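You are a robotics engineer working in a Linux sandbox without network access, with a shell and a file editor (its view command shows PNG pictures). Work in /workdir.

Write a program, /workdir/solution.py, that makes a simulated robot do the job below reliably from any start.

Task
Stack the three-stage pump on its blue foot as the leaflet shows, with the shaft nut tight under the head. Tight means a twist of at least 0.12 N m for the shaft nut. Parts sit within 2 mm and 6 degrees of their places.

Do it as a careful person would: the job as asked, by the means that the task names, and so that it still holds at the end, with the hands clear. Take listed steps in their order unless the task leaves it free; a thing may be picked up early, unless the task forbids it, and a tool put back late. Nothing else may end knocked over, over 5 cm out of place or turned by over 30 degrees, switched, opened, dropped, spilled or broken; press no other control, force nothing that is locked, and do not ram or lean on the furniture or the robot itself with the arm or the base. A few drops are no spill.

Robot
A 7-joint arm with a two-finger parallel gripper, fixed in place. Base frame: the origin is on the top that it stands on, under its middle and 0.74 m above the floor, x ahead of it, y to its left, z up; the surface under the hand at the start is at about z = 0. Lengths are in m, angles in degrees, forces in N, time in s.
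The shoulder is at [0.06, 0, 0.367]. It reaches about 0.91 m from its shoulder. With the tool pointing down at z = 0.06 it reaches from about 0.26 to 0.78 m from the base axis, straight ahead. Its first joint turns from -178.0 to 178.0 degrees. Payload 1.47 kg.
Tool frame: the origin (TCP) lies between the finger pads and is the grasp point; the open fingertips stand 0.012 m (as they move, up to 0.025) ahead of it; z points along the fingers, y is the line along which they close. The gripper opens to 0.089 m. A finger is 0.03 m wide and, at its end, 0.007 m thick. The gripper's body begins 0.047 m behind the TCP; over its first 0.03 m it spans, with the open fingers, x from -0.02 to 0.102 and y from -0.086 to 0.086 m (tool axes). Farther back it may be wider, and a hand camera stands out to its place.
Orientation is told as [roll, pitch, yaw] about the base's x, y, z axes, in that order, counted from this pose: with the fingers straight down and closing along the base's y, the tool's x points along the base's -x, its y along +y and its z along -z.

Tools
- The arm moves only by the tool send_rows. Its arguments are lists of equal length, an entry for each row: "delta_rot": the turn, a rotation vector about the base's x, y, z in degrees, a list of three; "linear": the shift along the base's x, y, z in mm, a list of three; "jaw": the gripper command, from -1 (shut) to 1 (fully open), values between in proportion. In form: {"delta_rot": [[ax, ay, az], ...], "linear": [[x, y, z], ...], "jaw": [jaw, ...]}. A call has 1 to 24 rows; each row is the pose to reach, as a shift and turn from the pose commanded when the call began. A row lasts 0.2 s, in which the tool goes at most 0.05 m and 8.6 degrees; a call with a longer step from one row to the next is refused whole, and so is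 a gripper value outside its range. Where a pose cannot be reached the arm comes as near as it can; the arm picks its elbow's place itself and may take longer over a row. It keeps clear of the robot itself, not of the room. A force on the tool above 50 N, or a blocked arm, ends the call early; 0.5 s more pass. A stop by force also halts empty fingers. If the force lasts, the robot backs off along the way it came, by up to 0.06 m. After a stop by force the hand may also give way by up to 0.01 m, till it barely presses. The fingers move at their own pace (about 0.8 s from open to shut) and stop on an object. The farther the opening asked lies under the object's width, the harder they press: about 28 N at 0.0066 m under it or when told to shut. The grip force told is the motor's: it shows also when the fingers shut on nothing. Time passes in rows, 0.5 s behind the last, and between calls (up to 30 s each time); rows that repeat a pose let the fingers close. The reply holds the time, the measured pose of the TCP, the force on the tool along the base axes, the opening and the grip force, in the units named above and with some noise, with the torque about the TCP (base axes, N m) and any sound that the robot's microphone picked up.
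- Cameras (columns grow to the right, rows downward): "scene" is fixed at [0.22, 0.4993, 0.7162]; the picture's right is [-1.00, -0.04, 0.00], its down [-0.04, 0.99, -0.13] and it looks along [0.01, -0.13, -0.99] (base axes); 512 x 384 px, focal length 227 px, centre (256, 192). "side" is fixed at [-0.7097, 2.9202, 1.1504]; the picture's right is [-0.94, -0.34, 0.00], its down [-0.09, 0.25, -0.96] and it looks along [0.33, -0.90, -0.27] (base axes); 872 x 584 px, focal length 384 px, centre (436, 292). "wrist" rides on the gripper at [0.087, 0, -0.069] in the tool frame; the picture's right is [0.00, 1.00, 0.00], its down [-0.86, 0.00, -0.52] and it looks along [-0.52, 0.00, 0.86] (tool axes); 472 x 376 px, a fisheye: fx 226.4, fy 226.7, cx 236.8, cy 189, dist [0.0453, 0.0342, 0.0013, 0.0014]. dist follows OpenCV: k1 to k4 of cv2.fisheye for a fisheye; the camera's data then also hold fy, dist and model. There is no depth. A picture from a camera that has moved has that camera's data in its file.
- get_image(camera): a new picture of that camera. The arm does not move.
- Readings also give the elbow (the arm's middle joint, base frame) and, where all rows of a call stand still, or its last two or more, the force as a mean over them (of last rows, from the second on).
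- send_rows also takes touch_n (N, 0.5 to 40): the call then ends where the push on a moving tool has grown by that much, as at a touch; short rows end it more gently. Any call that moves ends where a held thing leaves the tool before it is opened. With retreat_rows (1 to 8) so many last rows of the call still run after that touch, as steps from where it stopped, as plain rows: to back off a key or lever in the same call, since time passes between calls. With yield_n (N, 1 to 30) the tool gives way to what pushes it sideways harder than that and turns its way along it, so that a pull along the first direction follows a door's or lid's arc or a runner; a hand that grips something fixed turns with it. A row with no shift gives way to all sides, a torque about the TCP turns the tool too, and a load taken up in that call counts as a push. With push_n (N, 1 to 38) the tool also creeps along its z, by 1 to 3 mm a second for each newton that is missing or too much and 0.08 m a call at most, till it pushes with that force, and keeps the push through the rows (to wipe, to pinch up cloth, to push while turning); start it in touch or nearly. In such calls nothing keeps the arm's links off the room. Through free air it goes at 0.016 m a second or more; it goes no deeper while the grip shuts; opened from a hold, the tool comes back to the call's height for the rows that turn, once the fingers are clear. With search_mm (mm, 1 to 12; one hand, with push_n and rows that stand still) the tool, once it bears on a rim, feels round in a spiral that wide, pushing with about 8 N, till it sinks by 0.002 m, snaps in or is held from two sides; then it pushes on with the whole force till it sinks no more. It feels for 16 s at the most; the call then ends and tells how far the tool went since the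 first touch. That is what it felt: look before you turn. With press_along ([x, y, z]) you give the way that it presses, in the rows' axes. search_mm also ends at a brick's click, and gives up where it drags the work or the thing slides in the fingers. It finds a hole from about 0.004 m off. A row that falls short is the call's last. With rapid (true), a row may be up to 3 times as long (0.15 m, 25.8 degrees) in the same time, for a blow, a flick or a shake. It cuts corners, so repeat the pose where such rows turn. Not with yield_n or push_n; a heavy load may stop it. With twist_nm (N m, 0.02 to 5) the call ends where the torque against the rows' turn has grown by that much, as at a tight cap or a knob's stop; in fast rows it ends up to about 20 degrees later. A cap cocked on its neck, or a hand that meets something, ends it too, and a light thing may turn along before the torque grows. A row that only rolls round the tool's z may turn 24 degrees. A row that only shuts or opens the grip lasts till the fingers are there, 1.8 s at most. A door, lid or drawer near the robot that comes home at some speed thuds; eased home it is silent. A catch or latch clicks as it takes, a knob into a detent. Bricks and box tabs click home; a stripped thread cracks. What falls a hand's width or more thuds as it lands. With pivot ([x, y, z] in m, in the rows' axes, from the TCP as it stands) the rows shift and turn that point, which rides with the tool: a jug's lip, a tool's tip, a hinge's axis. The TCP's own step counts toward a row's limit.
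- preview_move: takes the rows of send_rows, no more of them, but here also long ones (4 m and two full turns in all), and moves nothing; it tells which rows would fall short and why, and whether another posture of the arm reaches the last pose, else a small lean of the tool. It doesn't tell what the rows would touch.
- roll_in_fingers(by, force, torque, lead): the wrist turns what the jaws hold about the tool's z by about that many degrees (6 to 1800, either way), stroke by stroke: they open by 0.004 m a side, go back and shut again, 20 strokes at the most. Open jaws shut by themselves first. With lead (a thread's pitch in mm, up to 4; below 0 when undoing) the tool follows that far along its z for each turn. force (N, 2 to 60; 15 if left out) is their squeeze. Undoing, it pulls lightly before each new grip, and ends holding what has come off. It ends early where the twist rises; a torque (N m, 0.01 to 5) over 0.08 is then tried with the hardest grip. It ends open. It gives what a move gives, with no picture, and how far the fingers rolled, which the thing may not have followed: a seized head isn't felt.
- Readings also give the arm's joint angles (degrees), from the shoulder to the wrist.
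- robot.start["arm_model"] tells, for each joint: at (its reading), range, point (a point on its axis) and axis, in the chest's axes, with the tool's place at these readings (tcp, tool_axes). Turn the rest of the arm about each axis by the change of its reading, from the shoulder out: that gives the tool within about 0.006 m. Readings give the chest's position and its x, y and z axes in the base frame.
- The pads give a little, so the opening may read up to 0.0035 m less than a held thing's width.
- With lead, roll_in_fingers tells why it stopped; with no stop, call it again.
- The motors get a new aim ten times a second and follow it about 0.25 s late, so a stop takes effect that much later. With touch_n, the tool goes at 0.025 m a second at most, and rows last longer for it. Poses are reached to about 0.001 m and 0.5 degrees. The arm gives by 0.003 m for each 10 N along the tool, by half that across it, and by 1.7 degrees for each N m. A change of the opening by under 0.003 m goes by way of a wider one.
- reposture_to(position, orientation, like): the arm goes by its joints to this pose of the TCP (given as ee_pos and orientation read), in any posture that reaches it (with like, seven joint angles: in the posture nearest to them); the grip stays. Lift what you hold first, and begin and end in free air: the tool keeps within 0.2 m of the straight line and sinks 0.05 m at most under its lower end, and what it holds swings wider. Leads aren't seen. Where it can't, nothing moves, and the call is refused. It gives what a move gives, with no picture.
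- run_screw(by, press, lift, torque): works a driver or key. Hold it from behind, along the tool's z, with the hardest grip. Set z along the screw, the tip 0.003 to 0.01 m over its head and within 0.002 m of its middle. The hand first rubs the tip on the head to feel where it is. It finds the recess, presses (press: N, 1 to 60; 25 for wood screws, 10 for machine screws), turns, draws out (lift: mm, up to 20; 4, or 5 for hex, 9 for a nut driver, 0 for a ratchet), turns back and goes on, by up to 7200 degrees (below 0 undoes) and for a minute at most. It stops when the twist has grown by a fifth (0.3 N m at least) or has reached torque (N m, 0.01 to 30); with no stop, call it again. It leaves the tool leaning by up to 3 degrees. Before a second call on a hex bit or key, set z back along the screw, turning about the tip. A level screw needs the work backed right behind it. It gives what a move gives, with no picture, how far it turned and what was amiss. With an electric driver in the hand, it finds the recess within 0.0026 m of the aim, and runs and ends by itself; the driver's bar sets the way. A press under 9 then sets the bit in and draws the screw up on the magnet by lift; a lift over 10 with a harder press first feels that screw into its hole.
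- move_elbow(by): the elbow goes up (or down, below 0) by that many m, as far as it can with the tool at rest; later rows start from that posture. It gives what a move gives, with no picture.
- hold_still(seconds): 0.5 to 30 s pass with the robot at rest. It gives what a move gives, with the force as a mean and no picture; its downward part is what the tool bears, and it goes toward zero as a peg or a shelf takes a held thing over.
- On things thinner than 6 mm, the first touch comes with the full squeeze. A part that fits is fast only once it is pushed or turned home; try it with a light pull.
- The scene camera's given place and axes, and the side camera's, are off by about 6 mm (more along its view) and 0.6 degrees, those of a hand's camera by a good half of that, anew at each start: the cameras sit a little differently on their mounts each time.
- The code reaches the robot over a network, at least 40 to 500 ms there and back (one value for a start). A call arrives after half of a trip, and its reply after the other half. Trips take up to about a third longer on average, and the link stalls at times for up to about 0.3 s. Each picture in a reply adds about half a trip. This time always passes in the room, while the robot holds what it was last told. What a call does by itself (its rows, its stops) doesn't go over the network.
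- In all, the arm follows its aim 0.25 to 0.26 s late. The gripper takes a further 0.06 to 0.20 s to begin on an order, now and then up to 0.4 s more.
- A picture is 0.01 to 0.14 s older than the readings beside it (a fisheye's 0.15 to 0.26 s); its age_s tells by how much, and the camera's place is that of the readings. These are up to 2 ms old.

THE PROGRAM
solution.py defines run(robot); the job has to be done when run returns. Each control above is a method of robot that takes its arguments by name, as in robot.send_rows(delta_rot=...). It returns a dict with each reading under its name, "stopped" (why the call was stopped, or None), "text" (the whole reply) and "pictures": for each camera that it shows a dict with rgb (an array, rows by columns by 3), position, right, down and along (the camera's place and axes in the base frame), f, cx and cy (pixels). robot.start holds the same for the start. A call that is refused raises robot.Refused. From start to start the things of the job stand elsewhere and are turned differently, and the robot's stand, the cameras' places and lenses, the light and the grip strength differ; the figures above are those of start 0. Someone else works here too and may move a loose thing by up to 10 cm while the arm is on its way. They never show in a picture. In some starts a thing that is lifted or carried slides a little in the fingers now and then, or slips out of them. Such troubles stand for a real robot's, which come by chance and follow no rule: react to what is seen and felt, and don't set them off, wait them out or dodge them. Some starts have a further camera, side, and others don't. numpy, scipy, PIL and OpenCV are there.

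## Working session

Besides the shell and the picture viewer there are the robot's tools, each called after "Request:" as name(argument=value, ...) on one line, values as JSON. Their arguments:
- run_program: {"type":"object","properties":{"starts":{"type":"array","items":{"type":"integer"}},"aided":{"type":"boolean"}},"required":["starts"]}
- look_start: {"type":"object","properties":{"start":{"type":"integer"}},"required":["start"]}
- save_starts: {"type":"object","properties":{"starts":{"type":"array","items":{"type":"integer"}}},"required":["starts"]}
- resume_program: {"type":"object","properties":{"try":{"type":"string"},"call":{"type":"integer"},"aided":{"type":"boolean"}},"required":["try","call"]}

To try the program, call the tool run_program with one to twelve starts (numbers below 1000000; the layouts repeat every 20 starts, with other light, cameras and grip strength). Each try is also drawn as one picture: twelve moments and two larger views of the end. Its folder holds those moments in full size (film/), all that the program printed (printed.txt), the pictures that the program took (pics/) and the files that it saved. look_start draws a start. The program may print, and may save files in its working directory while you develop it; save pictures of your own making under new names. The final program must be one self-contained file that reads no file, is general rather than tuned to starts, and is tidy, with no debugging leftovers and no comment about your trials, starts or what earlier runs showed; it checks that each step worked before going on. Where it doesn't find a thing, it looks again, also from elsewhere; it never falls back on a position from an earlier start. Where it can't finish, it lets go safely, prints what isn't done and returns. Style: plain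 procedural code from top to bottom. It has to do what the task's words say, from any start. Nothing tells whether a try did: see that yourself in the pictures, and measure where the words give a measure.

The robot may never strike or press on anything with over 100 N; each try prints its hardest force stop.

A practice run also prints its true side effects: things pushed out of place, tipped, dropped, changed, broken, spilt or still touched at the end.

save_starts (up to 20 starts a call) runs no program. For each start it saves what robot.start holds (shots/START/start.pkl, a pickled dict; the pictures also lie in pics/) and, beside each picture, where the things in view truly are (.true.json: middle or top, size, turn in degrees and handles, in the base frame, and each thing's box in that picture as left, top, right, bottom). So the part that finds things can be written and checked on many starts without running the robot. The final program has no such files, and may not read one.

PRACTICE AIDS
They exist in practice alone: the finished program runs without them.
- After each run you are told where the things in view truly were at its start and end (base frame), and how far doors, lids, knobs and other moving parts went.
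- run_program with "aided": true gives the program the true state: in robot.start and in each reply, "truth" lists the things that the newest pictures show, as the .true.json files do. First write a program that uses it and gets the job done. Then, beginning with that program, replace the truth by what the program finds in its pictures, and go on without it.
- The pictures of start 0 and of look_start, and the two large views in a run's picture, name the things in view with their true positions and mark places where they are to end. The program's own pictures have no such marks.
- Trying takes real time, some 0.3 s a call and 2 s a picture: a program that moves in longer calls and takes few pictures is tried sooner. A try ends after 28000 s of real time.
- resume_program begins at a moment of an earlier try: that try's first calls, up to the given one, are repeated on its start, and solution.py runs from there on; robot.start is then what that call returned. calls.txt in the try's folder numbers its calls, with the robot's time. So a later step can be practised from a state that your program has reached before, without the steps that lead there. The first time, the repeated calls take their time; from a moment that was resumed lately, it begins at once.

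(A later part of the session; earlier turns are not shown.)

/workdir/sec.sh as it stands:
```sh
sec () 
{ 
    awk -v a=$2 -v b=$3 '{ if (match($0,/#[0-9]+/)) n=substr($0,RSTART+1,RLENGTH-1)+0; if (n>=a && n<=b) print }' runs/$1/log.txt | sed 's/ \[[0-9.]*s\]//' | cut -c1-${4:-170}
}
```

```bash
cd /workdir; wc -l src/*.py; cat build.sh; cat src/a_head.py src/b_pose.py src/c_hand.py
```

```text
   25 src/a_head.py
  162 src/b_pose.py
   33 src/c_hand.py
  113 src/d_view.py
  328 src/e_find.py
  130 src/f_room.py
  124 src/g_look.py
  186 src/h_pick.py
  316 src/i_put.py
   46 src/z_run.py
 1463 total
#!/bin/sh
# build.sh final | dev
cd /workdir
if [ "$1" = final ]; then cat src/*.py | grep -v 'job\.dbg' > solution.py; python3 -m py_compile solution.py; wc -l solution.py
else echo "exec(open('/workdir/dev.py').read())" > solution.py; fi
"""Stacks the three-stage pump on its foot: (spacer, chamber, impeller) x 3, shaft nut, head.

Parts are gripped with the hand leaning, so that the shaft passes beside the hand and the hand
camera looks down the part's bore. Lengths are in m and angles in degrees throughout.
"""
from types import SimpleNamespace

import cv2
import numpy as np
from scipy.ndimage import maximum_filter
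from scipy.optimize import least_squares, minimize
from scipy.spatial.transform import Rotation

UP = np.array([0.0, 0.0, 1.0])
FINGERS_DOWN = np.diag([-1.0, 1.0, -1.0])
SHOULDER = np.array([0.06, 0.0, 0.0])
FULL_OPENING = 0.0889
# Arcs to look from: (radius, lean, azimuths).
SWEEPS = [(0.45, 22, np.arange(-68, 105, 28)), (0.58, 36, np.arange(-75, 110, 20)), (0.38, 4, np.arange(-80, 115, 24))]


class GiveUp(Exception):
    """The job cannot go on."""


# ---------------------------------------------------------------- poses
# A pose is (position, axes). Paths are laid out in polar form about the shoulder:
# [azimuth, radius, height, turn, lean, roll], turn being the heading counted from straight outward.

def wrap(angle, period=360.0):
    return (angle + period / 2) % period - period / 2


def heading(angle):
    angle = np.radians(angle)
    return np.stack([np.cos(angle), np.sin(angle), 0 * angle], -1)


def bearing(vector):
    return np.degrees(np.arctan2(vector[1], vector[0]))


def azimuth(point):
    return bearing(point - SHOULDER)


def slope(axes):
    """The angle between the z axis and straight up."""
    return np.degrees(np.arccos(np.clip(axes[2, 2], -1, 1)))


def radius(point):
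    return apart(point, SHOULDER)


def apart(a, b):
    return np.hypot(a[0] - b[0], a[1] - b[1])


def at_height(point, z):
    return np.array([point[0], point[1], z])


def rotation(vector):
    return Rotation.from_rotvec(vector, degrees=True).as_matrix()


def rotation_vector(matrix):
    return Rotation.from_matrix(matrix).as_rotvec(degrees=True)


def tool_axes(orientation):
    return Rotation.from_euler("xyz", orientation, degrees=True).as_matrix() @ FINGERS_DOWN


def orientation_of(axes):
    return Rotation.from_matrix(axes @ FINGERS_DOWN).as_euler("xyz", degrees=True)


def leaning(direction, lean):
    """Tool axes with the fingers pointing down and towards direction, the camera on top."""
    return tool_axes([0.0, lean, direction + 180.0])


def to_polar(position, axes):
    roll, lean, yaw = orientation_of(axes)
    az = azimuth(position)
    return np.array([az, radius(position), position[2], wrap(yaw - 180.0 - az), lean, roll])


def from_polar(polar):
    az, r, z, turn, lean, roll = np.moveaxis(np.asarray(polar, float), -1, 0)
    position = SHOULDER + heading(az) * r[..., None] + UP * z[..., None]
    return position, tool_axes(np.stack([roll, lean, az + turn + 180.0], -1))


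def through(corners, step=0.035):
    """The polar poses along straight polar legs, one for each row of motion."""
    path = []
    for a, b in zip(corners[:-1], corners[1:]):
        d = b - a
        length = np.linalg.norm([np.radians(d[0]) * max(a[1], b[1]), d[1], d[2]])
        turn = np.linalg.norm([d[0] + d[3], d[4], d[5]])
        count = int(np.ceil(max(length / step, turn / 7.5)))
        path += [a + d * (i + 1) / count for i in range(count)]
    return np.array(path or [corners[-1]])


# ---------------------------------------------------------------- commands to the arm

def pose(job):
    return np.array(job.reading["ee_pos"]), tool_axes(job.reading["orientation"])


def polar_pose(job):
    polar = to_polar(*pose(job))
    wrist = job.reading["joint angles"][6]
    if abs(polar[3]) > 150 and polar[3] * wrist > 0:
        polar[3] -= np.sign(polar[3]) * 360
    return polar


def fell_short(reading):
    return any(key.startswith("out of reach") for key in reading)


def rows(job, shifts, turns):
    return dict(linear=(np.asarray(shifts) * 1000).tolist(), delta_rot=np.asarray(turns, float).tolist(),
                jaw=[job.jaw] * len(shifts))


def send(job, shifts, turns, **options):
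    """Runs the rows; tells whether they ran to their end."""
    job.reading = job.robot.send_rows(**rows(job, shifts, turns), **options)
    return not job.reading["stopped"] and not fell_short(job.reading)


def shift(job, by, turn=(0.0, 0.0, 0.0), step=0.02, rest=0, **options):
    """A short straight move, counted from the pose last commanded."""
    count = int(np.clip(np.ceil(max(np.linalg.norm(by) / step, np.linalg.norm(turn) / 6)), 1, 24 - rest))
    share = np.minimum(np.arange(1, count + rest + 1) / count, 1.0)[:, None]
    return send(job, share * by, share * turn, **options)


def follow(job, path):
    """Moves along a path; tells whether the hand got to its end."""
    for piece in np.array_split(path, int(np.ceil(len(path) / 24))):
        position, axes = pose(job)
        positions, all_axes = from_polar(piece)
        if not send(job, positions - position, rotation_vector(all_axes @ axes.T)):
            return False
    return True


def settle(job, position, axes, rounds=3):
    """Closes in on a nearby pose, averaging out the arm's scatter."""
    for n in range(rounds):
        now, now_axes = pose(job)
        off, turn = position - now, rotation_vector(axes @ now_axes.T)
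        if np.linalg.norm(off) < 0.0005 and np.linalg.norm(turn) < 0.5:
            break
        gain = 1.0 if np.linalg.norm(off) > 0.003 else 1.0 / (n + 1) ** 0.7
        if not shift(job, off * gain, turn * gain):
            return False
    return True


def jaw_for(width):
    return float(np.clip(2 * width / FULL_OPENING - 1, -1, 1))


def set_opening(job, width):
    job.jaw = jaw_for(width)
    shift(job, np.zeros(3), rest=2)


def previewed(job, path):
    """Asks the robot whether it can follow a path from where it is."""
    position, axes = pose(job)
    positions, all_axes = from_polar(path[np.unique(np.linspace(len(path) - 1, 0, 24).round().astype(int))])
    try:
        reply = job.robot.preview_move(**rows(job, positions - position, rotation_vector(all_axes @ axes.T)))
    except job.robot.Refused:
        return False
    return not str(reply.get("would fall short")).startswith("row")


# ---------------------------------------------------------------- the shape of the hand

def tip_ahead(opening):
    """How far the fingertips stand ahead of the TCP."""
    return np.sqrt(0.055 ** 2 - (opening / 2 - 0.009) ** 2) - 0.03004


def finger_balls(opening):
    """The fingers and their links as balls [x, y, z, radius] in tool axes."""
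    tip, pad = tip_ahead(opening), opening / 2
    balls = [(x, pad + 0.0035, tip - back, 0.004) for x in (-0.011, 0, 0.011) for back in (0.004, 0.011)]
    balls += [(x, pad + 0.007, tip - back, 0.0075) for x in (-0.008, 0.008) for back in (0.02, 0.03, 0.04)]
    balls += [(0, pad + 0.018, tip - 0.052, 0.017), (0, pad * 0.8 + 0.036, -0.052, 0.015),
              (0, pad * 0.4 + 0.038, -0.07, 0.015)]
    balls = np.array(balls)
    return np.vstack([balls, balls * [1, -1, 1, 1]])


def hand_balls(opening):
    body = [(0, y, -0.067, 0.022) for y in (-0.03, -0.01, 0.01, 0.03)]
    body += [(0, y, z, r) for y in (-0.022, 0.022) for z, r in ((-0.095, 0.031), (-0.125, 0.036))]
    wrist = [(0, 0, z, 0.046) for z in (-0.155, -0.19, -0.225, -0.26)]
    plug = [(-0.042, 0, z, 0.024) for z in (-0.096, -0.115)]
    camera = [(0.093, 0, -0.08, 0.023), (0.072, 0, -0.098, 0.014), (0.052, 0, -0.113, 0.014)]
    return np.vstack([finger_balls(opening), body, wrist, plug, camera])


def placed(balls, position, axes):
    """Balls given in tool axes, in the base frame; the pose may be a stack of poses."""
    centres = np.asarray(position)[..., None, :] + balls[:, :3] @ np.swapaxes(axes, -1, -2)
    return np.concatenate([centres, np.broadcast_to(balls[:, 3:], centres.shape[:-1] + (1,))], -1).reshape(-1, 4)
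```

```bash
cd /workdir; cat src/f_room.py src/g_look.py
```

```text
# ---------------------------------------------------------------- keeping clear of things

def faces(planes):
    """A convex space from (outward normal, point) pairs."""
    return np.array([[*normal, -np.dot(normal, point)] for normal, point in planes])


def box(centre, turn, half_length, half_width, bottom, top):
    sides = [(heading(turn + 90 * k), half) for k, half in enumerate([half_length, half_width] * 2)]
    return faces([(normal, at_height(centre, 0.0) + normal * half) for normal, half in sides]
                 + [(UP, UP * top), (-UP, UP * bottom)])


def polytope_gap(space, points):
    return (points @ space[:, :3].T + space[:, 3]).max(-1)


def cylinder_gap(balls, centre, size, top):
    out, over = np.hypot(balls[:, 0] - centre[0], balls[:, 1] - centre[1]) - size, balls[:, 2] - top
    return (np.hypot(out.clip(0), over.clip(0)) + np.minimum(np.maximum(out, over), 0) - balls[:, 3]).min()


def shaft_gap(job, balls):
    return cylinder_gap(balls, job.foot, 0.007, SHAFT_TOP)


def pump_gap(job, balls):
    plate = polytope_gap(box(job.foot, job.foot_turn, 0.066, 0.066, -1.0, 0.012), balls[:, :3]) - balls[:, 3]
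    return min(shaft_gap(job, balls), plate.min(), cylinder_gap(balls, job.foot, 0.066, 0.031),
               cylinder_gap(balls, job.foot, 0.048, job.stack_top))


def room_gap(job, balls, but=None):
    """The least gap between the balls and the leaflet, the robot's stand and the loose parts."""
    stand = box([0.001, 0.041], 0.0, 0.137, 0.172, 0.067, 0.101)
    gaps = [(polytope_gap(job.leaflet, balls[:, :3]) - balls[:, 3]).min() - 0.008,
            (polytope_gap(stand, balls[:, :3]) - balls[:, 3]).min(), cylinder_gap(balls, SHOULDER, 0.064, 0.3)]
    low = balls[balls[:, 2] - balls[:, 3] < 0.07]
    if len(low):
        gaps += [cylinder_gap(low, thing.place, RADIUS[thing.kind] + thing.doubt, HEIGHT[thing.kind])
                 for thing in job.things if thing is not but]
    return min(gaps)


def held_balls(held):
    """The part in the hand, as balls in tool axes."""
    size, top = RADIUS[held.kind] - 0.003, HEIGHT[held.kind] - 0.003
    points = np.vstack([heading(np.arange(0, 360, 20)) * r + UP * z
                        for r, z in ((size, 0.003), (size, top), (0.6 * size, 0.003), (0.25 * size, 0.003))])
    return np.c_[held.offset + points @ held.axes.T, np.full(len(points), 0.004)]


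def path_gap(job, path, opening, held=None, but=None):
    """The least gap that the hand and what it holds keep along a path."""
    fine = np.vstack([path] + [path[:-1] + np.diff(path, axis=0) * share for share in (1 / 3, 2 / 3)])
    poses = from_polar(fine)
    hand = placed(hand_balls(opening), *poses)
    balls = hand if held is None else np.vstack([hand, placed(held_balls(held), *poses)])
    behind_fingers = hand[hand[:, 3] > 0.01]
    return min(room_gap(job, balls, but), pump_gap(job, balls), (behind_fingers[:, 2] - behind_fingers[:, 3]).min())


def joint_frames(arm, angles):
    """Points on the joints' axes, those axes, and the tool's pose for joint angles in radians."""
    turned, moved, points, axes = np.eye(3), np.zeros(3), [], []
    for point, axis, angle in zip(arm.points, arm.axes, angles - arm.angles):
        points.append(turned @ point + moved)
        axes.append(turned @ axis)
        step = cv2.Rodrigues(axes[-1] * angle)[0]
        turned, moved = step @ turned, step @ (moved - points[-1]) + points[-1]
    return np.array(points), np.array(axes), turned @ arm.tool[0] + moved, turned @ arm.tool[1]


def arm_passes(job, path):
    """Follows the path with a model of the arm: it has to reach, and its wrist and forearm have to keep clear."""
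    arm, angles, balls = job.arm, np.radians(job.reading["joint angles"]), []
    for position, tool in zip(*from_polar(path)):
        for _ in range(8):
            points, axes, tcp, now = joint_frames(arm, angles)
            error = np.r_[position - tcp, 0.3 * cv2.Rodrigues(tool @ now.T)[0].ravel()]
            if np.linalg.norm(error) < 0.002:
                break
            room = np.minimum(angles - arm.limits[0], arm.limits[1] - angles)
            jacobian = np.vstack([np.cross(axes, tcp - points).T, 0.3 * axes.T])
            eased = jacobian * np.clip(room / 0.3, 0.15, 1.0)
            inverse = eased.T @ np.linalg.inv(jacobian @ eased.T + 2e-4 * np.eye(6))
            drift = -0.02 * angles * [0, 0, 1, 0, 0.3, 0, 0.3]
            angles = np.clip(angles + inverse @ (error - jacobian @ drift) + drift, *arm.limits)
        if np.linalg.norm(error) > 0.008:
            return False
        balls += [[*(points[5] + axes[5] * side), 0.052] for side in (-0.04, 0.0, 0.04)]
        balls += [[*(points[5] - axes[4] * back + axes[5] * side), 0.052]
                  for back in (0.06, 0.12, 0.2) for side in (-0.03, 0.03)]
    balls = np.array(balls)
    low_wrist = placed(np.array([[-0.076, 0.0, -0.247, 0.055]]), *from_polar(path))
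    return (shaft_gap(job, np.vstack([balls, low_wrist])) > 0.005
            and (polytope_gap(job.leaflet, balls[:, :3]) - balls[:, 3]).min() > 0.015)


def routes(start, goal, heights):
    """Lists of corners from start to goal: at each travel height, direct or by way of the easy middle reach."""
    for height in heights:
        for near, far in ((0.0, 1.0), (0.3, 0.68), (0.48, 0.58)):
            a, b = start.copy(), goal.copy()
            for corner in (a, b):
                corner[1:3] = np.clip(corner[1], near, far), max(corner[2], height)
            if near == 0.0 or a[1] != start[1] or b[1] != goal[1]:
                yield [start, a, b, goal]


def find_route(job, goal, opening, held=None, then=(), heights=(0.12, 0.2, 0.27, 0.34)):
    """A clear path to the polar pose goal, from which the arm also reaches the poses in then; or None."""
    start = polar_pose(job)
    ends = min(path_gap(job, end[None], opening, held) for end in (start, goal))
    tried = 0
    if abs(goal[3] - start[3]) < 40 and np.linalg.norm(from_polar(goal)[0] - from_polar(start)[0]) < 0.06:
        heights = (0.0, *heights)
    for corners in routes(start, goal, heights):
        path = through(corners)
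        if path_gap(job, np.vstack([start, path]), opening, held) < min(0.012, ends - 0.002):
            continue
        whole = through([*corners, *then])
        if arm_passes(job, whole) and previewed(job, whole):
            return path
        tried += 1
        if tried == 5:
            break
    return None


# ---------------------------------------------------------------- looking around

def camera_over(job, place, height, turn, lean):
    """The polar pose that puts the camera over a place."""
    axes = leaning(azimuth(place) + turn, lean)
    return to_polar(at_height(place, height) - axes @ job.camera_offset, axes)


def view_from(job, goal):
    """Goes to a polar pose and takes a picture; None where there is no way."""
    if path_gap(job, goal[None], job.reading["opening"]) < 0.012:
        return None
    path = find_route(job, goal, job.reading["opening"])
    if path is None or not follow(job, path):
        return None
    return take_view(job)


def sweep(job, reach, lean, azimuths):
    """Pictures from an arc high over the bench, beginning at its nearer end."""
    views = []
    for az in sorted(azimuths, reverse=bool(polar_pose(job)[0] > np.mean(azimuths))):
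        start, goal = polar_pose(job), np.array([az, reach, 0.345, 0.0, lean, 0.0])
        if start[2] < 0.32:
            path = find_route(job, goal, job.reading["opening"])
        else:
            path = through([start, np.r_[start[:2], max(start[2], 0.345), start[3:]], np.r_[start[0], goal[1:]], goal])
        if path is not None and follow(job, path):
            views.append(take_view(job))
    return views


def survey(job):
    """Finds the foot, the leaflet and the parts from above everything on the bench."""
    views, feet = [], []
    for reach, lean, azimuths in SWEEPS:
        views += sweep(job, reach, lean, azimuths)
        job.bench = bench_colour(views)
        feet = [foot for view in views for foot in things_in_view(job, view, ["foot"]) if radius(foot.place) < 0.72]
        if feet:
            break
    if not feet:
        raise GiveUp("the blue foot was not found")
    job.foot = min(feet, key=lambda foot: foot.doubt).place
    leaflet = None
    for turns, lean in (((-75, 75, 0), 25), ((-130, -40, 40, 130), 10)):
        for turn in turns:
            goal = camera_over(job, job.foot, 0.43, turn, lean)
            path = through([polar_pose(job), goal])
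            if previewed(job, path) and follow(job, path):
                views.append(take_view(job))
        leaflet = find_leaflet(job, views)
        if leaflet is not None:
            break
    if leaflet is None:
        raise GiveUp("the leaflet's stand was not found, so there is no safe way down to the bench")
    job.leaflet, job.overview = leaflet, views
    note_things(job, views)


def measure_foot(job):
    """Measures the foot, and with it the camera's mount, on the plate's screws from several sides."""
    views = []
    for turn, lean, height in ((0, 36, 0.29), (70, 30, 0.28), (35, 5, 0.27), (-35, 5, 0.27), (-70, 30, 0.28),
                               (-110, 15, 0.29), (110, 15, 0.29), (0, 15, 0.31), (45, 30, 0.32), (-45, 30, 0.32)):
        view = view_from(job, camera_over(job, job.foot, height, turn, lean))
        if view is None:
            continue
        views.append(view)
        if len(views) >= 4:
            job.foot, job.foot_turn = place_plate(views[0], job.foot)
            if fit_foot(job, views):
                for view in views + job.overview:
                    mount_camera(view, job.mount)
                    view.free = free_pixels(view, 0.001)
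                job.shaft_flats = port_direction(job, views) + 30
                job.things, job.overview = [], job.overview + views
                note_things(job, job.overview)
                return
            views.append(views.pop(0))
    raise GiveUp("the foot could not be measured")


def look_near(job, kind, place):
    """Looks for a part that has left the hand near a place."""
    job.mirages, views = [], []
    for turn, lean, height in ((0, 40, 0.3), (0, 20, 0.4), (40, 30, 0.33), (-40, 30, 0.33), (0, 0, 0.36)):
        view = view_from(job, camera_over(job, place, height, turn, lean))
        if view is None:
            continue
        views.append(view)
        note_things(job, [view])
        if sum(thing.kind == kind and thing.support > 0.5 for thing in job.things) >= job.left[kind] or len(views) == 3:
            return


def straighten(job):
    """Where the arm has wound itself up, takes it back to the elbow-up posture high over the bench."""
    joints = job.reading["joint angles"]
    if abs(joints[2]) < 35 and abs(joints[4]) < 90:
        return
    for az in (np.clip(polar_pose(job)[0], -40, 60), 10.0):
        path = find_route(job, np.array([az, 0.45, 0.42, 0.0, 20.0, 0.0]), job.reading["opening"])
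        if path is None or not follow(job, path):
            continue
        position, axes = from_polar([az, 0.45, 0.42, 0.0, 0.0, 0.0])
        try:
            job.reading = job.robot.reposture_to(position=position.tolist(), orientation=orientation_of(axes).tolist(),
                                                 like=[float(az), -5, 0, 110, 0, 75, 0])
            return
        except job.robot.Refused:
            continue


def look_again(job, kind):
    """Searches the bench anew, from other places each time, until a part of this kind shows."""
    job.mirages = []
    for _ in SWEEPS:
        job.searches += 1
        note_things(job, sweep(job, *SWEEPS[job.searches % len(SWEEPS)]))
        if any(thing.kind == kind for thing in job.things):
            return
```

```bash
cd /workdir; cat src/i_put.py src/z_run.py
```

```text
# ---------------------------------------------------------------- carrying a part

def held_pose(job, held):
    """The middle of the held part's underside, and its axes, in the base frame."""
    position, axes = pose(job)
    return position + axes @ held.offset, axes @ held.axes


def held_height(job, held):
    return held_pose(job, held)[0][2]


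def carrying_pose(held, place, direction):
    """The tool's pose, fingers towards direction, that holds the part upright with its underside at place."""
    up = held.axes[:, 2]
    across = np.array([0.0, 1.0, 0.0]) - up * up[1]
    across /= np.linalg.norm(across)
    axes = np.array([heading(direction - 90), UP, np.cross(heading(direction - 90), UP)]).T @ np.array(
        [across, up, np.cross(across, up)])
    return place - axes @ held.offset, axes


def flats_off(job, held, direction):
    """How far the held part has to turn for its hexagon to match the shaft's."""
    flat = carrying_pose(held, np.zeros(3), direction)[1] @ held.axes[:, 0]
    return wrap(job.shaft_flats - bearing(flat), 60)


def check_held(job, held):
    """Measures how the part sits in the fingers now; tells whether it was recognised there."""
    view = take_view(job)
    place, axes, match = fit_pose(view, held.kind, *held_pose(job, held), 0.005, np.arange(-0.009, 0.005, 0.0015))
    job.dbg = match
    if match < 0.25 or not holds(job, held.kind):
        return False
    if held.kind == "impeller":
        turn, match = find_flats(view, *HEXAGON[held.kind], place, axes)
        job.dbg = (job.dbg, match, turn)
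        axes = axes @ rotation(UP * turn * (match > 0.3))
    position, tool = pose(job)
    held.offset, held.axes = tool.T @ (place - position), tool.T @ axes
    return True


def low_route(job, held, direction, over, then):
    """A path that keeps the part just above the bench until it is beside the pump; or None."""
    away, width = held_pose(job, held)[0] - job.foot, GRIPS[held.kind].width
    distance = 0.095 + RADIUS[held.kind]
    if away[2] > 0.08 or np.hypot(*away[:2]) < distance + 0.02:
        return None
    for swerve in (0, -45, 45):
        beside = job.foot + heading(bearing(away) + swerve) * distance
        low, high = (to_polar(*carrying_pose(held, at_height(beside, z), direction)) for z in (0.055, CARRY_OVER))
        rest = through([low, high, over])
        if path_gap(job, np.vstack([low, rest]), width, held) > 0.008:
            path = find_route(job, low, width, held, then=[high, over, *then], heights=(low[2],))
            if path is not None:
                return np.vstack([path, rest])
    return None


def plan_placing(job, held, seat):
    """A direction for the fingers in which the part goes down the shaft, and the path to above it."""
    az, now = azimuth(job.foot), polar_pose(job)[3]
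    turns = np.arange(-120, 121, 15.0)
    if held.kind == "impeller":
        turns = wrap(flats_off(job, held, az) + 60 * np.arange(6))
    width = GRIPS[held.kind].width
    for turn in sorted(turns, key=lambda turn: abs(turn) + 0.3 * abs(turn - now)):
        over, down = (to_polar(*carrying_pose(held, at_height(job.foot, z), az + turn)) for z in (CARRY_OVER, seat))
        hand = placed(hand_balls(width + 0.014), *from_polar(through([over, down], step=0.01)))
        behind_fingers = hand[hand[:, 3] > 0.01]
        if room_gap(job, hand) < 0.006 or (seat < 0.1 and shaft_gap(job, behind_fingers) < 0.003):
            continue
        spare = np.eye(6)[3] * (12 if held.kind == "impeller" else 4)
        then = [over + spare, over - spare, over, down, over]
        path = low_route(job, held, az + turn, over, then)
        if path is None:
            path = find_route(job, over, width, held, then, heights=(over[2], over[2] + 0.05, 0.3, 0.38))
        if path is not None:
            return az + turn, path
    return None, None


def lower(job, held, height, step, force):
    """Lowers the held part to height; tells whether it got there without bearing on anything."""
    return shift(job, UP * (height - held_height(job, held)), step=step, rest=1, touch_n=force)


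def lift_off_shaft(job, held):
    """Raises a held part that is round the shaft; tells whether it is clear of it."""
    place = held_pose(job, held)[0]
    if apart(place, job.foot) > 0.02 or place[2] > CARRY_OVER - 0.004:
        return True
    return shift(job, UP * (CARRY_OVER - place[2]), step=0.006, touch_n=20)


def let_go(job, held, clear_height):
    """Opens the fingers and rises until their tips are over clear_height."""
    set_opening(job, GRIPS[held.kind].opening - 0.002)
    rise = max(clear_height + 0.032 - pose(job)[0][2], 0.03)
    shift(job, UP * rise, step=0.008, touch_n=15)


def free_spots(job, kind):
    """Easily reached spots of bare bench with room for a part, the nearest and barest first."""
    here, spots = pose(job)[0], []
    pictures = [materials(job, view)["bench"] * view.free for view in job.overview]
    for spot in (SHOULDER + heading(az) * r for az in np.arange(-80, 111, 5) for r in (0.42, 0.47, 0.52, 0.57)):
        ball = np.array([[*spot[:2], 0.02, RADIUS[kind]]])
        if room_gap(job, ball) > 0.04 and pump_gap(job, ball) > 0.08:
            patch = flat_grid(spot, 0.06, 0.015).reshape(-1, 3)
            bare = np.max([sample(view, picture, patch) for view, picture in zip(job.overview, pictures)], 0).mean()
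            if bare > 0.8:
                spots.append((apart(spot, here) + 2 * (1 - bare), spot))
    return [spot for _, spot in sorted(spots, key=lambda entry: entry[0])]


def set_down(job, held):
    """Stands the held part on a free spot of the bench; tells whether it got there."""
    shape, taken = GRIPS[held.kind], []
    for spot in free_spots(job, held.kind):
        if any(apart(spot, other) < 0.1 for other in taken):
            continue
        for turn in (np.clip(polar_pose(job)[3], -45, 45), 0, 60, -60):
            over, down = (to_polar(*carrying_pose(held, at_height(spot, z), azimuth(spot) + turn)) for z in (0.05, 0.0))
            if path_gap(job, np.array([over, down]), shape.opening, held) < 0.008:
                continue
            path = find_route(job, over, shape.width, held, then=[down], heights=(over[2], 0.2, 0.3))
            if path is None:
                continue
            if follow(job, path):
                lower(job, held, -0.006, 0.003, 5)
            if not holds(job, held.kind):
                return False
            if held_height(job, held) < 0.0065:
                let_go(job, held, 0.055)
                job.target = loose_part(held.kind, spot)
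                job.things.append(job.target)
                return True
            back_off(job)
            taken.append(spot)
            break
    raise GiveUp(f"there is no free spot for the {held.kind}")


# ---------------------------------------------------------------- putting a part on

def turn_held(job, held, angle):
    """Turns the held part about its own axis."""
    shift(job, np.zeros(3), UP * angle, pivot=(held_pose(job, held)[0] - pose(job)[0]).tolist())


def wriggle(job, held):
    """Moves the held part in small circles round the shaft under a light push, so that it finds its way down."""
    place, angles = held_pose(job, held)[0], 45.0 * np.arange(24)
    size = np.interp(np.arange(24), [0, 2, 14, 22], [0.4, 1, 1, 0])[:, None]
    reach = 0.002 if held.kind in SPIGOTED else 0.0012
    twist = 8.0 * (held.kind == "impeller") * np.sin(np.radians(angles[:, None] * 2 / 3))
    send(job, at_height(job.foot - place, 0.0) + size * reach * heading(angles), size * twist * UP,
         push_n=4, press_along=[0, 0, -1], pivot=(place - pose(job)[0]).tolist())


def slide_on(job, held, seat, direction):
    """Takes a spacer, chamber, impeller or the head down the shaft; tells whether it rests at its seat."""
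    spigoted = held.kind in SPIGOTED
    settle(job, *carrying_pose(held, at_height(job.foot, SHAFT_TOP + 0.006), direction))
    for height, step in [(0.108, 0.002)] * (not spigoted) + [(seat + 0.009, 0.004)]:
        for _ in range(3):
            if held_height(job, held) < height + 0.002 or lower(job, held, height, step, 7):
                break
            if not holds(job, held.kind):
                return False
            wriggle(job, held)
        else:
            return False
    if spigoted:
        settle(job, *carrying_pose(held, at_height(job.foot, seat + 0.009), direction))
    lower(job, held, seat - 0.003, 0.0012, 4)
    if not holds(job, held.kind):
        return False
    if not spigoted:
        return held_height(job, held) < seat + 0.007
    wriggle(job, held)
    if check_held(job, held):
        position, axes = pose(job)
        settle(job, position + at_height(job.foot - held_pose(job, held)[0], 0.0), axes, rounds=2)
    place, axes = held_pose(job, held)
    return holds(job, held.kind) and place[2] < seat + 0.0025 and slope(axes) < 3.5


def start_nut(job, held, direction):
    """Lowers the nut onto the shaft; tells whether it has sunk over the tip to the thread's start."""
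    settle(job, *carrying_pose(held, at_height(job.foot, SHAFT_TOP + 0.007), direction), rounds=4)
    lower(job, held, SHAFT_TOP - 0.008, 0.0012, 4)
    for _ in range(2):
        if holds(job, "nut") and held_height(job, held) > SHAFT_TOP - 0.0022:
            wriggle(job, held)
    return holds(job, "nut") and held_height(job, held) <= SHAFT_TOP - 0.0022


def tighten(job):
    """Turns the seated nut on with the hardest grip till it forces the fingers apart; tells whether it is tight."""
    set_opening(job, 0.0)
    twists = []
    for _ in range(18):
        if not shift(job, np.zeros(3), -UP * 6.0):
            break
        twists.append(np.mean([job.robot.hold_still(seconds=0.5)["moment"][2] for _ in range(4)]))
        job.dbg = twists + [job.reading["opening"] * 1000]
        if max(twists) > TIGHT + 0.01 and job.reading["opening"] > GRIPS["nut"].width + 0.0016:
            return True
    return False


def screw_down(job, held, seat):
    """Runs the nut down the thread from where it sits on the shaft; tells whether it ends tight."""
    for _ in range(8):
        job.reading = job.robot.roll_in_fingers(by=720, lead=THREAD_PITCH, torque=0.2)
        over_seat = held_height(job, held) - seat
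        if not job.reading["stopped"]:
            if over_seat < -0.004:
                break
        elif over_seat > 0.004:
            job.reading = job.robot.roll_in_fingers(by=-360, lead=-THREAD_PITCH)
            break
        elif shift(job, UP * max(-over_seat, 0.0)) and tighten(job):
            return True
    return False


def put_on(job, held, seat):
    """Puts the held part on the shaft and lets go of it there; tells whether that felt right."""
    kind = held.kind
    for _ in range(3):
        if not holds(job, kind):
            break
        if not lift_off_shaft(job, held):
            continue
        direction, path = plan_placing(job, held, seat)
        if path is None or not follow(job, path):
            break
        if kind == "nut":
            return start_nut(job, held, direction) and screw_down(job, held, seat)
        if not check_held(job, held):
            break
        off = flats_off(job, held, direction) if kind == "impeller" else 0.0
        if abs(off) < 10 and slide_on(job, held, seat, direction + off):
            if kind == "impeller" and job.left[kind] == 1:
                turn_held(job, held, 5.0)  # within its play, against the way in which the nut drags it
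            set_opening(job, GRIPS[kind].opening - 0.002)
            return True
    return False


def find_on_shaft(job, kind, seat):
    """Looks at the pump from aside; returns the place and axes of a part of this kind on top of it, or None."""
    now, lean = polar_pose(job)[3], np.interp(radius(job.foot), [0.33, 0.55], [10, 35])
    for turn in (np.clip(now, -30, 30), 0, 45, -45, 90, -90):
        spot = job.foot - heading(azimuth(job.foot) + turn) * 0.07
        view = view_from(job, camera_over(job, spot, 0.29, turn + azimuth(job.foot) - azimuth(spot), lean))
        if view is not None:
            return seen_on_shaft(job, view, kind, seat)
    raise GiveUp("there is no way to look at the pump")


def is_seated(job, kind, seat, place, axes):
    if kind in SPIGOTED:
        return apart(place, job.foot) < 0.002 and place[2] < seat + 0.0018 and slope(axes) < 3
    return place[2] < seat + (0.003 if kind == "nut" else 0.006)


def regrip(job, kind, place):
    """Grips a part that is on the shaft but not seated; returns how it sits in the hand, or None."""
    thing = loose_part(kind, place)
    held = as_held(thing, *grip_pose(kind, place, 0.0, 0 if kind == "nut" else 40, kind == "chamber"))
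    direction, path = plan_placing(job, held, place[2])
    job.jaw = jaw_for(GRIPS[kind].opening - 0.002)
    if path is None or not follow(job, path):
        return None
    settle(job, *carrying_pose(held, at_height(place, CARRY_OVER), direction))
    if lower(job, held, place[2], 0.004, 6) or held_height(job, held) < place[2] + 0.005:
        set_opening(job, 0.0)
    return held


def fit_part(job, kind, seat):
    """Gets one part onto its seat, taking it up again from wherever it ends until it is seen there."""
    on_shaft = None
    for _ in range(16):
        straighten(job)
        held = pick(job, kind) if on_shaft is None else regrip(job, kind, on_shaft[0])
        if held is None:
            continue
        if kind == "nut" and on_shaft is not None:
            felt_right = holds(job, kind) and screw_down(job, held, seat)
        elif held.askew or kind == "nut" and slope(-held.axes) > 4:
            felt_right = False
        else:
            felt_right = put_on(job, held, seat)
        on_shaft = None
        place = held_pose(job, held)[0]
        threaded = apart(place, job.foot) < 0.02 and place[2] < SHAFT_TOP - 0.0045
        if holds(job, kind) and not threaded and lift_off_shaft(job, held) and set_down(job, held):
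            continue
        place = held_pose(job, held)[0]
        let_go(job, held, CARRY_OVER if apart(place, job.foot) < 0.1 else 0.06)
        if apart(place, job.foot) < 0.1:
            on_shaft = find_on_shaft(job, kind, seat)
        if on_shaft is None:
            look_near(job, kind, place)
        elif is_seated(job, kind, seat, *on_shaft) and (felt_right or kind != "nut"):
            return
    raise GiveUp(f"the {kind} could not be put on")


# ---------------------------------------------------------------- the job

# The leaflet's steps: each part with the height of its underside when seated.
STEPS = [(kind, seat + 0.032 * stage) for stage in range(3)
         for kind, seat in (("spacer", 0.023), ("chamber", 0.028), ("impeller", 0.039))]
STEPS += [("nut", 0.119), ("head", 0.124)]


def new_job(robot):
    start, model = robot.start, robot.start["arm_model"]
    chest = np.array(start["chest position"])
    position, axes = np.array(start["ee_pos"]), tool_axes(start["orientation"])
    arm = SimpleNamespace(angles=np.radians(model["at"]), limits=np.radians(model["range"]).T,
                          points=np.array(model["point"]) + chest, axes=np.array(model["axis"]), tool=(position, axes))
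    return SimpleNamespace(
        robot=robot, reading=start, jaw=1.0, arm=arm, mount=np.zeros(6), bench=None, overview=[], searches=0,
        looked_closer=0,
        camera_offset=axes.T @ (np.array(start["pictures"]["wrist"]["position"]) - position),
        foot=None, foot_turn=0.0, shaft_flats=0.0, stack_top=0.033, leaflet=faces([(UP, UP * 0.27)]),
        things=[], mirages=[], failures=[], target=None,
        left={kind: sum(step[0] == kind for step in STEPS) for kind in HEIGHT})


def leave_safely(job):
    """Lowers what the hand holds until it bears on something, lets go of it and rises."""
    if job.jaw == -1 and job.reading["opening"] > 0.002:
        for _ in range(12):
            if not shift(job, -UP * 0.04, step=0.004, touch_n=5):
                break
        set_opening(job, job.reading["opening"] + 0.012)
    back_off(job)


def run(robot):
    job, done = new_job(robot), 0
    try:
        survey(job)
        measure_foot(job)
        for kind, seat in STEPS:
            fit_part(job, kind, seat)
            job.left[kind] -= 1
            job.stack_top = max(job.stack_top, seat + HEIGHT[kind])
            done += 1
    except (GiveUp, robot.Refused) as trouble:
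        leave_safely(job)
        print(f"Stopped: {trouble}. Not put on: {', '.join(kind for kind, _ in STEPS[done:])}.")
```

```bash
cd /workdir; cat src/h_pick.py; . ./sec.sh; sec 029_start401 440 552 170 | tail -90
```

```text
# ---------------------------------------------------------------- picking a part up

# The fingers' lowest corner over the part's underside, their opening before the grip, and the width gripped.
GRIPS = {
    "spacer": SimpleNamespace(low=0.003, opening=0.036, width=0.0207),
    "chamber": SimpleNamespace(low=0.018, opening=0.024, width=0.0055),
    "impeller": SimpleNamespace(low=0.0085, opening=0.036, width=0.0215),
    "nut": SimpleNamespace(low=0.003, opening=0.034, width=0.017),
    "head": SimpleNamespace(low=0.015, opening=0.056, width=0.0388),
}
CHAMBER_WALL = 0.0428


def grip_pose(kind, place, direction, lean, side):
    """The tool's pose for gripping a part that stands at place; a chamber is taken by its wall on one side."""
    grip, axes, tilt = GRIPS[kind], leaning(direction, lean), np.radians(lean)
    height = grip.low + tip_ahead(grip.width) * np.cos(tilt) + 0.015 * abs(np.sin(tilt))
    along = (grip.low + 0.02 - height) / np.cos(tilt)
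    return place + UP * (grip.low + 0.02) + axes[:, 2] * along + axes[:, 1] * side * CHAMBER_WALL, axes


def as_held(thing, position, axes):
    """A part's place and axes in the tool frame; its x axis points at a flat of its hexagon.

    A lying part is given the axes with which the hand, leaning the other way, tips it onto its end.
    """
    held = SimpleNamespace(kind=thing.kind, offset=axes.T @ (thing.place - position), askew=thing.lying is not None,
                           axes=axes.T @ rotation(UP * (thing.flats or 0.0)))
    if held.askew:
        held.axes = leaning(0.0, -20 if orientation_of(axes)[1] > 20 else 52).T
        held.offset += axes.T @ UP * LYING_MIDDLE[thing.kind] - held.axes[:, 2] * 0.012
    return held


def grip_choices(job, kind):
    """All ways to take a part of this kind, as (thing, direction, lean, side), the handiest first."""
    things = sorted((thing for thing in job.things if thing.kind == kind), key=lambda thing: -thing.support)
    choices, now = [], polar_pose(job)
    for rank, thing in enumerate(things):
        az = azimuth(thing.place)
        leans = {0: 0, 40: 130, 20: 150, -20: 170} if kind == "nut" else {40: 0, 48: 60, 20: 150, 0: 170, -20: 190}
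        turns = np.arange(-165, 166, 15.0)
        if thing.lying is not None:
            leans, turns = {45: 0, -20: 50, 0: 100}, wrap(thing.lying + 180 * np.arange(2) - az)
        elif kind == "nut" and thing.flats is not None:
            turns = wrap(thing.flats + 90 + 60 * np.arange(6) - az)
        base = 250 * apart(thing.place, job.foot) + 1000 * (rank >= job.left[kind]) - 300 * (thing is job.target)
        for lean, penalty in leans.items():
            for turn in turns:
                for side in (-1, 1) if kind == "chamber" else (0,):
                    cost = base + penalty + 0.7 * abs(turn) + 0.2 * abs(turn - now[3]) + 40 * job.failures.count(
                        (kind, round(turn / 15), lean, side))
                    choices.append((cost, thing, az + turn, lean, side))
    return [choice[1:] for choice in sorted(choices, key=lambda choice: choice[0])]


def ways_out(grip):
    """Corners that take a gripped part off the bench: straight up, or first out from under the robot's stand."""
    up, lifted, out = np.eye(6)[2] * 0.05, np.eye(6)[2] * 0.01, np.eye(6)[1] * 0.05
    return [[grip + up], [grip + lifted, grip + lifted + out, grip + up + out],
            [grip + up * 0.4, grip + up - out], [grip + lifted, grip + lifted - out, grip + up - out]]


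def grip_moves(job, thing, direction, lean, side):
    """The hover pose, the grip pose and the way out for one choice, if the hand has room for them."""
    position, axes = grip_pose(thing.kind, thing.place, direction, lean, side)
    grip, shape = to_polar(position, axes), GRIPS[thing.kind]
    wrist = position - axes[:, 2] * 0.247 - SHOULDER - UP * 0.367
    if not 0.17 < np.linalg.norm(wrist) < 0.7:
        return
    rise = max(0.046, 0.013 + HEIGHT[thing.kind] + 0.02) - shape.low
    for back in (UP * rise, -axes[:, 2] * rise / -axes[2, 2]):
        hover = to_polar(position + back, axes)
        if path_gap(job, np.array([hover, grip]), shape.opening, but=thing) < 0.004:
            continue
        held = as_held(thing, position, axes)
        for way in ways_out(grip):
            if path_gap(job, np.array([grip, *way]), shape.width, held, but=thing) > 0.0:
                yield hover, grip, way
                break


def plan_grip(job, kind):
    for choice in grip_choices(job, kind):
        for hover, grip, way in grip_moves(job, *choice):
            spare = grip + np.eye(6)[1] * 0.004 * np.sign(grip[1] - 0.45)
            path = find_route(job, hover, GRIPS[kind].opening, then=[spare, grip, *way])
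            if path is not None:
                return choice, path
    return None, None


def inspect(job, view, thing, within=0.016):
    """Measures a part from close by, also whether it lies on its side; tells whether it is there."""
    sight = thing.place - view.position
    place, match = best_place(view, ring_edges(RINGS[thing.kind]), thing.place, within)
    job.dbg = (match,)
    lying, steep = None, np.hypot(*sight[:2]) < -0.45 * sight[2]
    if thing.kind == "nut" or thing.kind == "spacer" and (steep or thing.lying is not None):
        fits = [(*best_place(view, lying_edges(thing.kind, direction, sight), thing.place, 0.012), direction)
                for direction in np.arange(0.0, 180.0, 6.0)]
        best = max(fits, key=lambda fit: fit[1])
        job.dbg = (match, best[1])
        if best[1] > max(match, 0.33):
            place, match, lying = best
    if match < 0.25:
        return False
    thing.place, thing.doubt, thing.lying = place, 0.001, lying
    if thing.kind in HEXAGON and lying is None:
        thing.flats, _ = find_flats(view, *HEXAGON[thing.kind], place)
    return True


def look_closer(job, thing):
    """Measures a part from above, a little from the side away from the robot."""
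    spot = thing.place + heading(azimuth(thing.place)) * np.clip(0.33 - radius(thing.place), 0.0, 0.08)
    for turn, lean in ((0, 10), (0, 40), (60, 10), (-60, 10)):
        view = view_from(job, camera_over(job, spot, 0.25, turn, lean))
        if view is not None:
            note_things(job, [view], keep=thing if inspect(job, view, thing, within=0.03) else None)
            return


def holds(job, kind):
    return job.jaw == -1 and abs(job.reading["opening"] - GRIPS[kind].width) < 0.0032 and job.reading["grasp_force"] > 5


def pick(job, kind):
    """Takes a part of this kind off the bench; returns how it sits in the hand, or None."""
    choice, path = plan_grip(job, kind)
    if choice is None:
        unsure = [thing for thing in job.things if thing.kind == kind and thing.doubt > 0.001]
        if unsure and job.looked_closer < job.left[kind]:
            job.looked_closer += 1
            look_closer(job, unsure[0])
        else:
            job.looked_closer = 0
            look_again(job, kind)
        return None
    thing, direction, lean, side = choice
    job.target, job.jaw = thing, jaw_for(GRIPS[kind].opening)
    if not follow(job, path):
        back_off(job)
        return None
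    view, expected, was_lying = take_view(job), thing.place, thing.lying is not None
    if not inspect(job, view, thing):
        forget(job, thing)
        job.mirages.append((kind, expected))
        note_things(job, [view])
        return None
    note_things(job, [view], keep=thing)
    if (thing.lying is not None) != was_lying or apart(thing.place, expected) > 0.012:
        return None
    if was_lying or kind == "nut":
        off = wrap(thing.lying - direction, 180) if was_lying else wrap(thing.flats + 90 - direction, 60)
        if abs(off) > (13 if was_lying else 5):
            return None
        direction += off
    moves = next(grip_moves(job, thing, direction, lean, side), None)
    if moves is None:
        return None
    hover, grip, way = moves
    settle(job, *from_polar(hover), rounds=2)
    position, axes = from_polar(grip)
    reached = shift(job, position + UP * 0.001 - pose(job)[0], step=0.005, touch_n=6)
    if reached:
        settle(job, position, axes, rounds=2)
    if abs(pose(job)[0][2] - position[2]) < 0.003:
        set_opening(job, 0.0)
        if holds(job, kind):
            held = as_held(thing, *pose(job))
            held.offset[1] = -side * CHAMBER_WALL
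            forget(job, thing)
            follow(job, through([polar_pose(job), *way], step=0.015))
            return held
        set_opening(job, GRIPS[kind].opening)
    job.failures.append((kind, round(wrap(direction - azimuth(thing.place)) / 15), lean, side))
    follow(job, through([polar_pose(job), hover]))
    return None


def back_off(job):
    """Rises after a move that was stopped."""
    shift(job, UP * 0.04, step=0.005, touch_n=10)


#486 t896 tighten (False, [0.07, 0.13, 0.12, 0.09, 0.1, 0.06, -0.0, 0.0, -0.05, -0.08, -0.1, 0.13, 0.1, 0.08, 0.11, 0.11, 0.02, -0.01, 19.6])
    #487 roll_in_fingers {'by': 720, 'lead': 1.5, 'torque': 0.2} {'stopped': 'the twist at the wrist rose to the torque asked for', 'ee_pos': [0.2705, -0.3652, 0.1467], '
#549 t978 tighten (True, [0.13, 0.1, 0.09, 0.08, 0.0, -0.02, -0.0, -0.05, -0.14, 0.15, 0.12, 0.12, 18.9])
#549 t978 screw_down (True, [0.119])
#549 t978 put_on (True, [0.119])
#552 t988 back_off (False, [])
```

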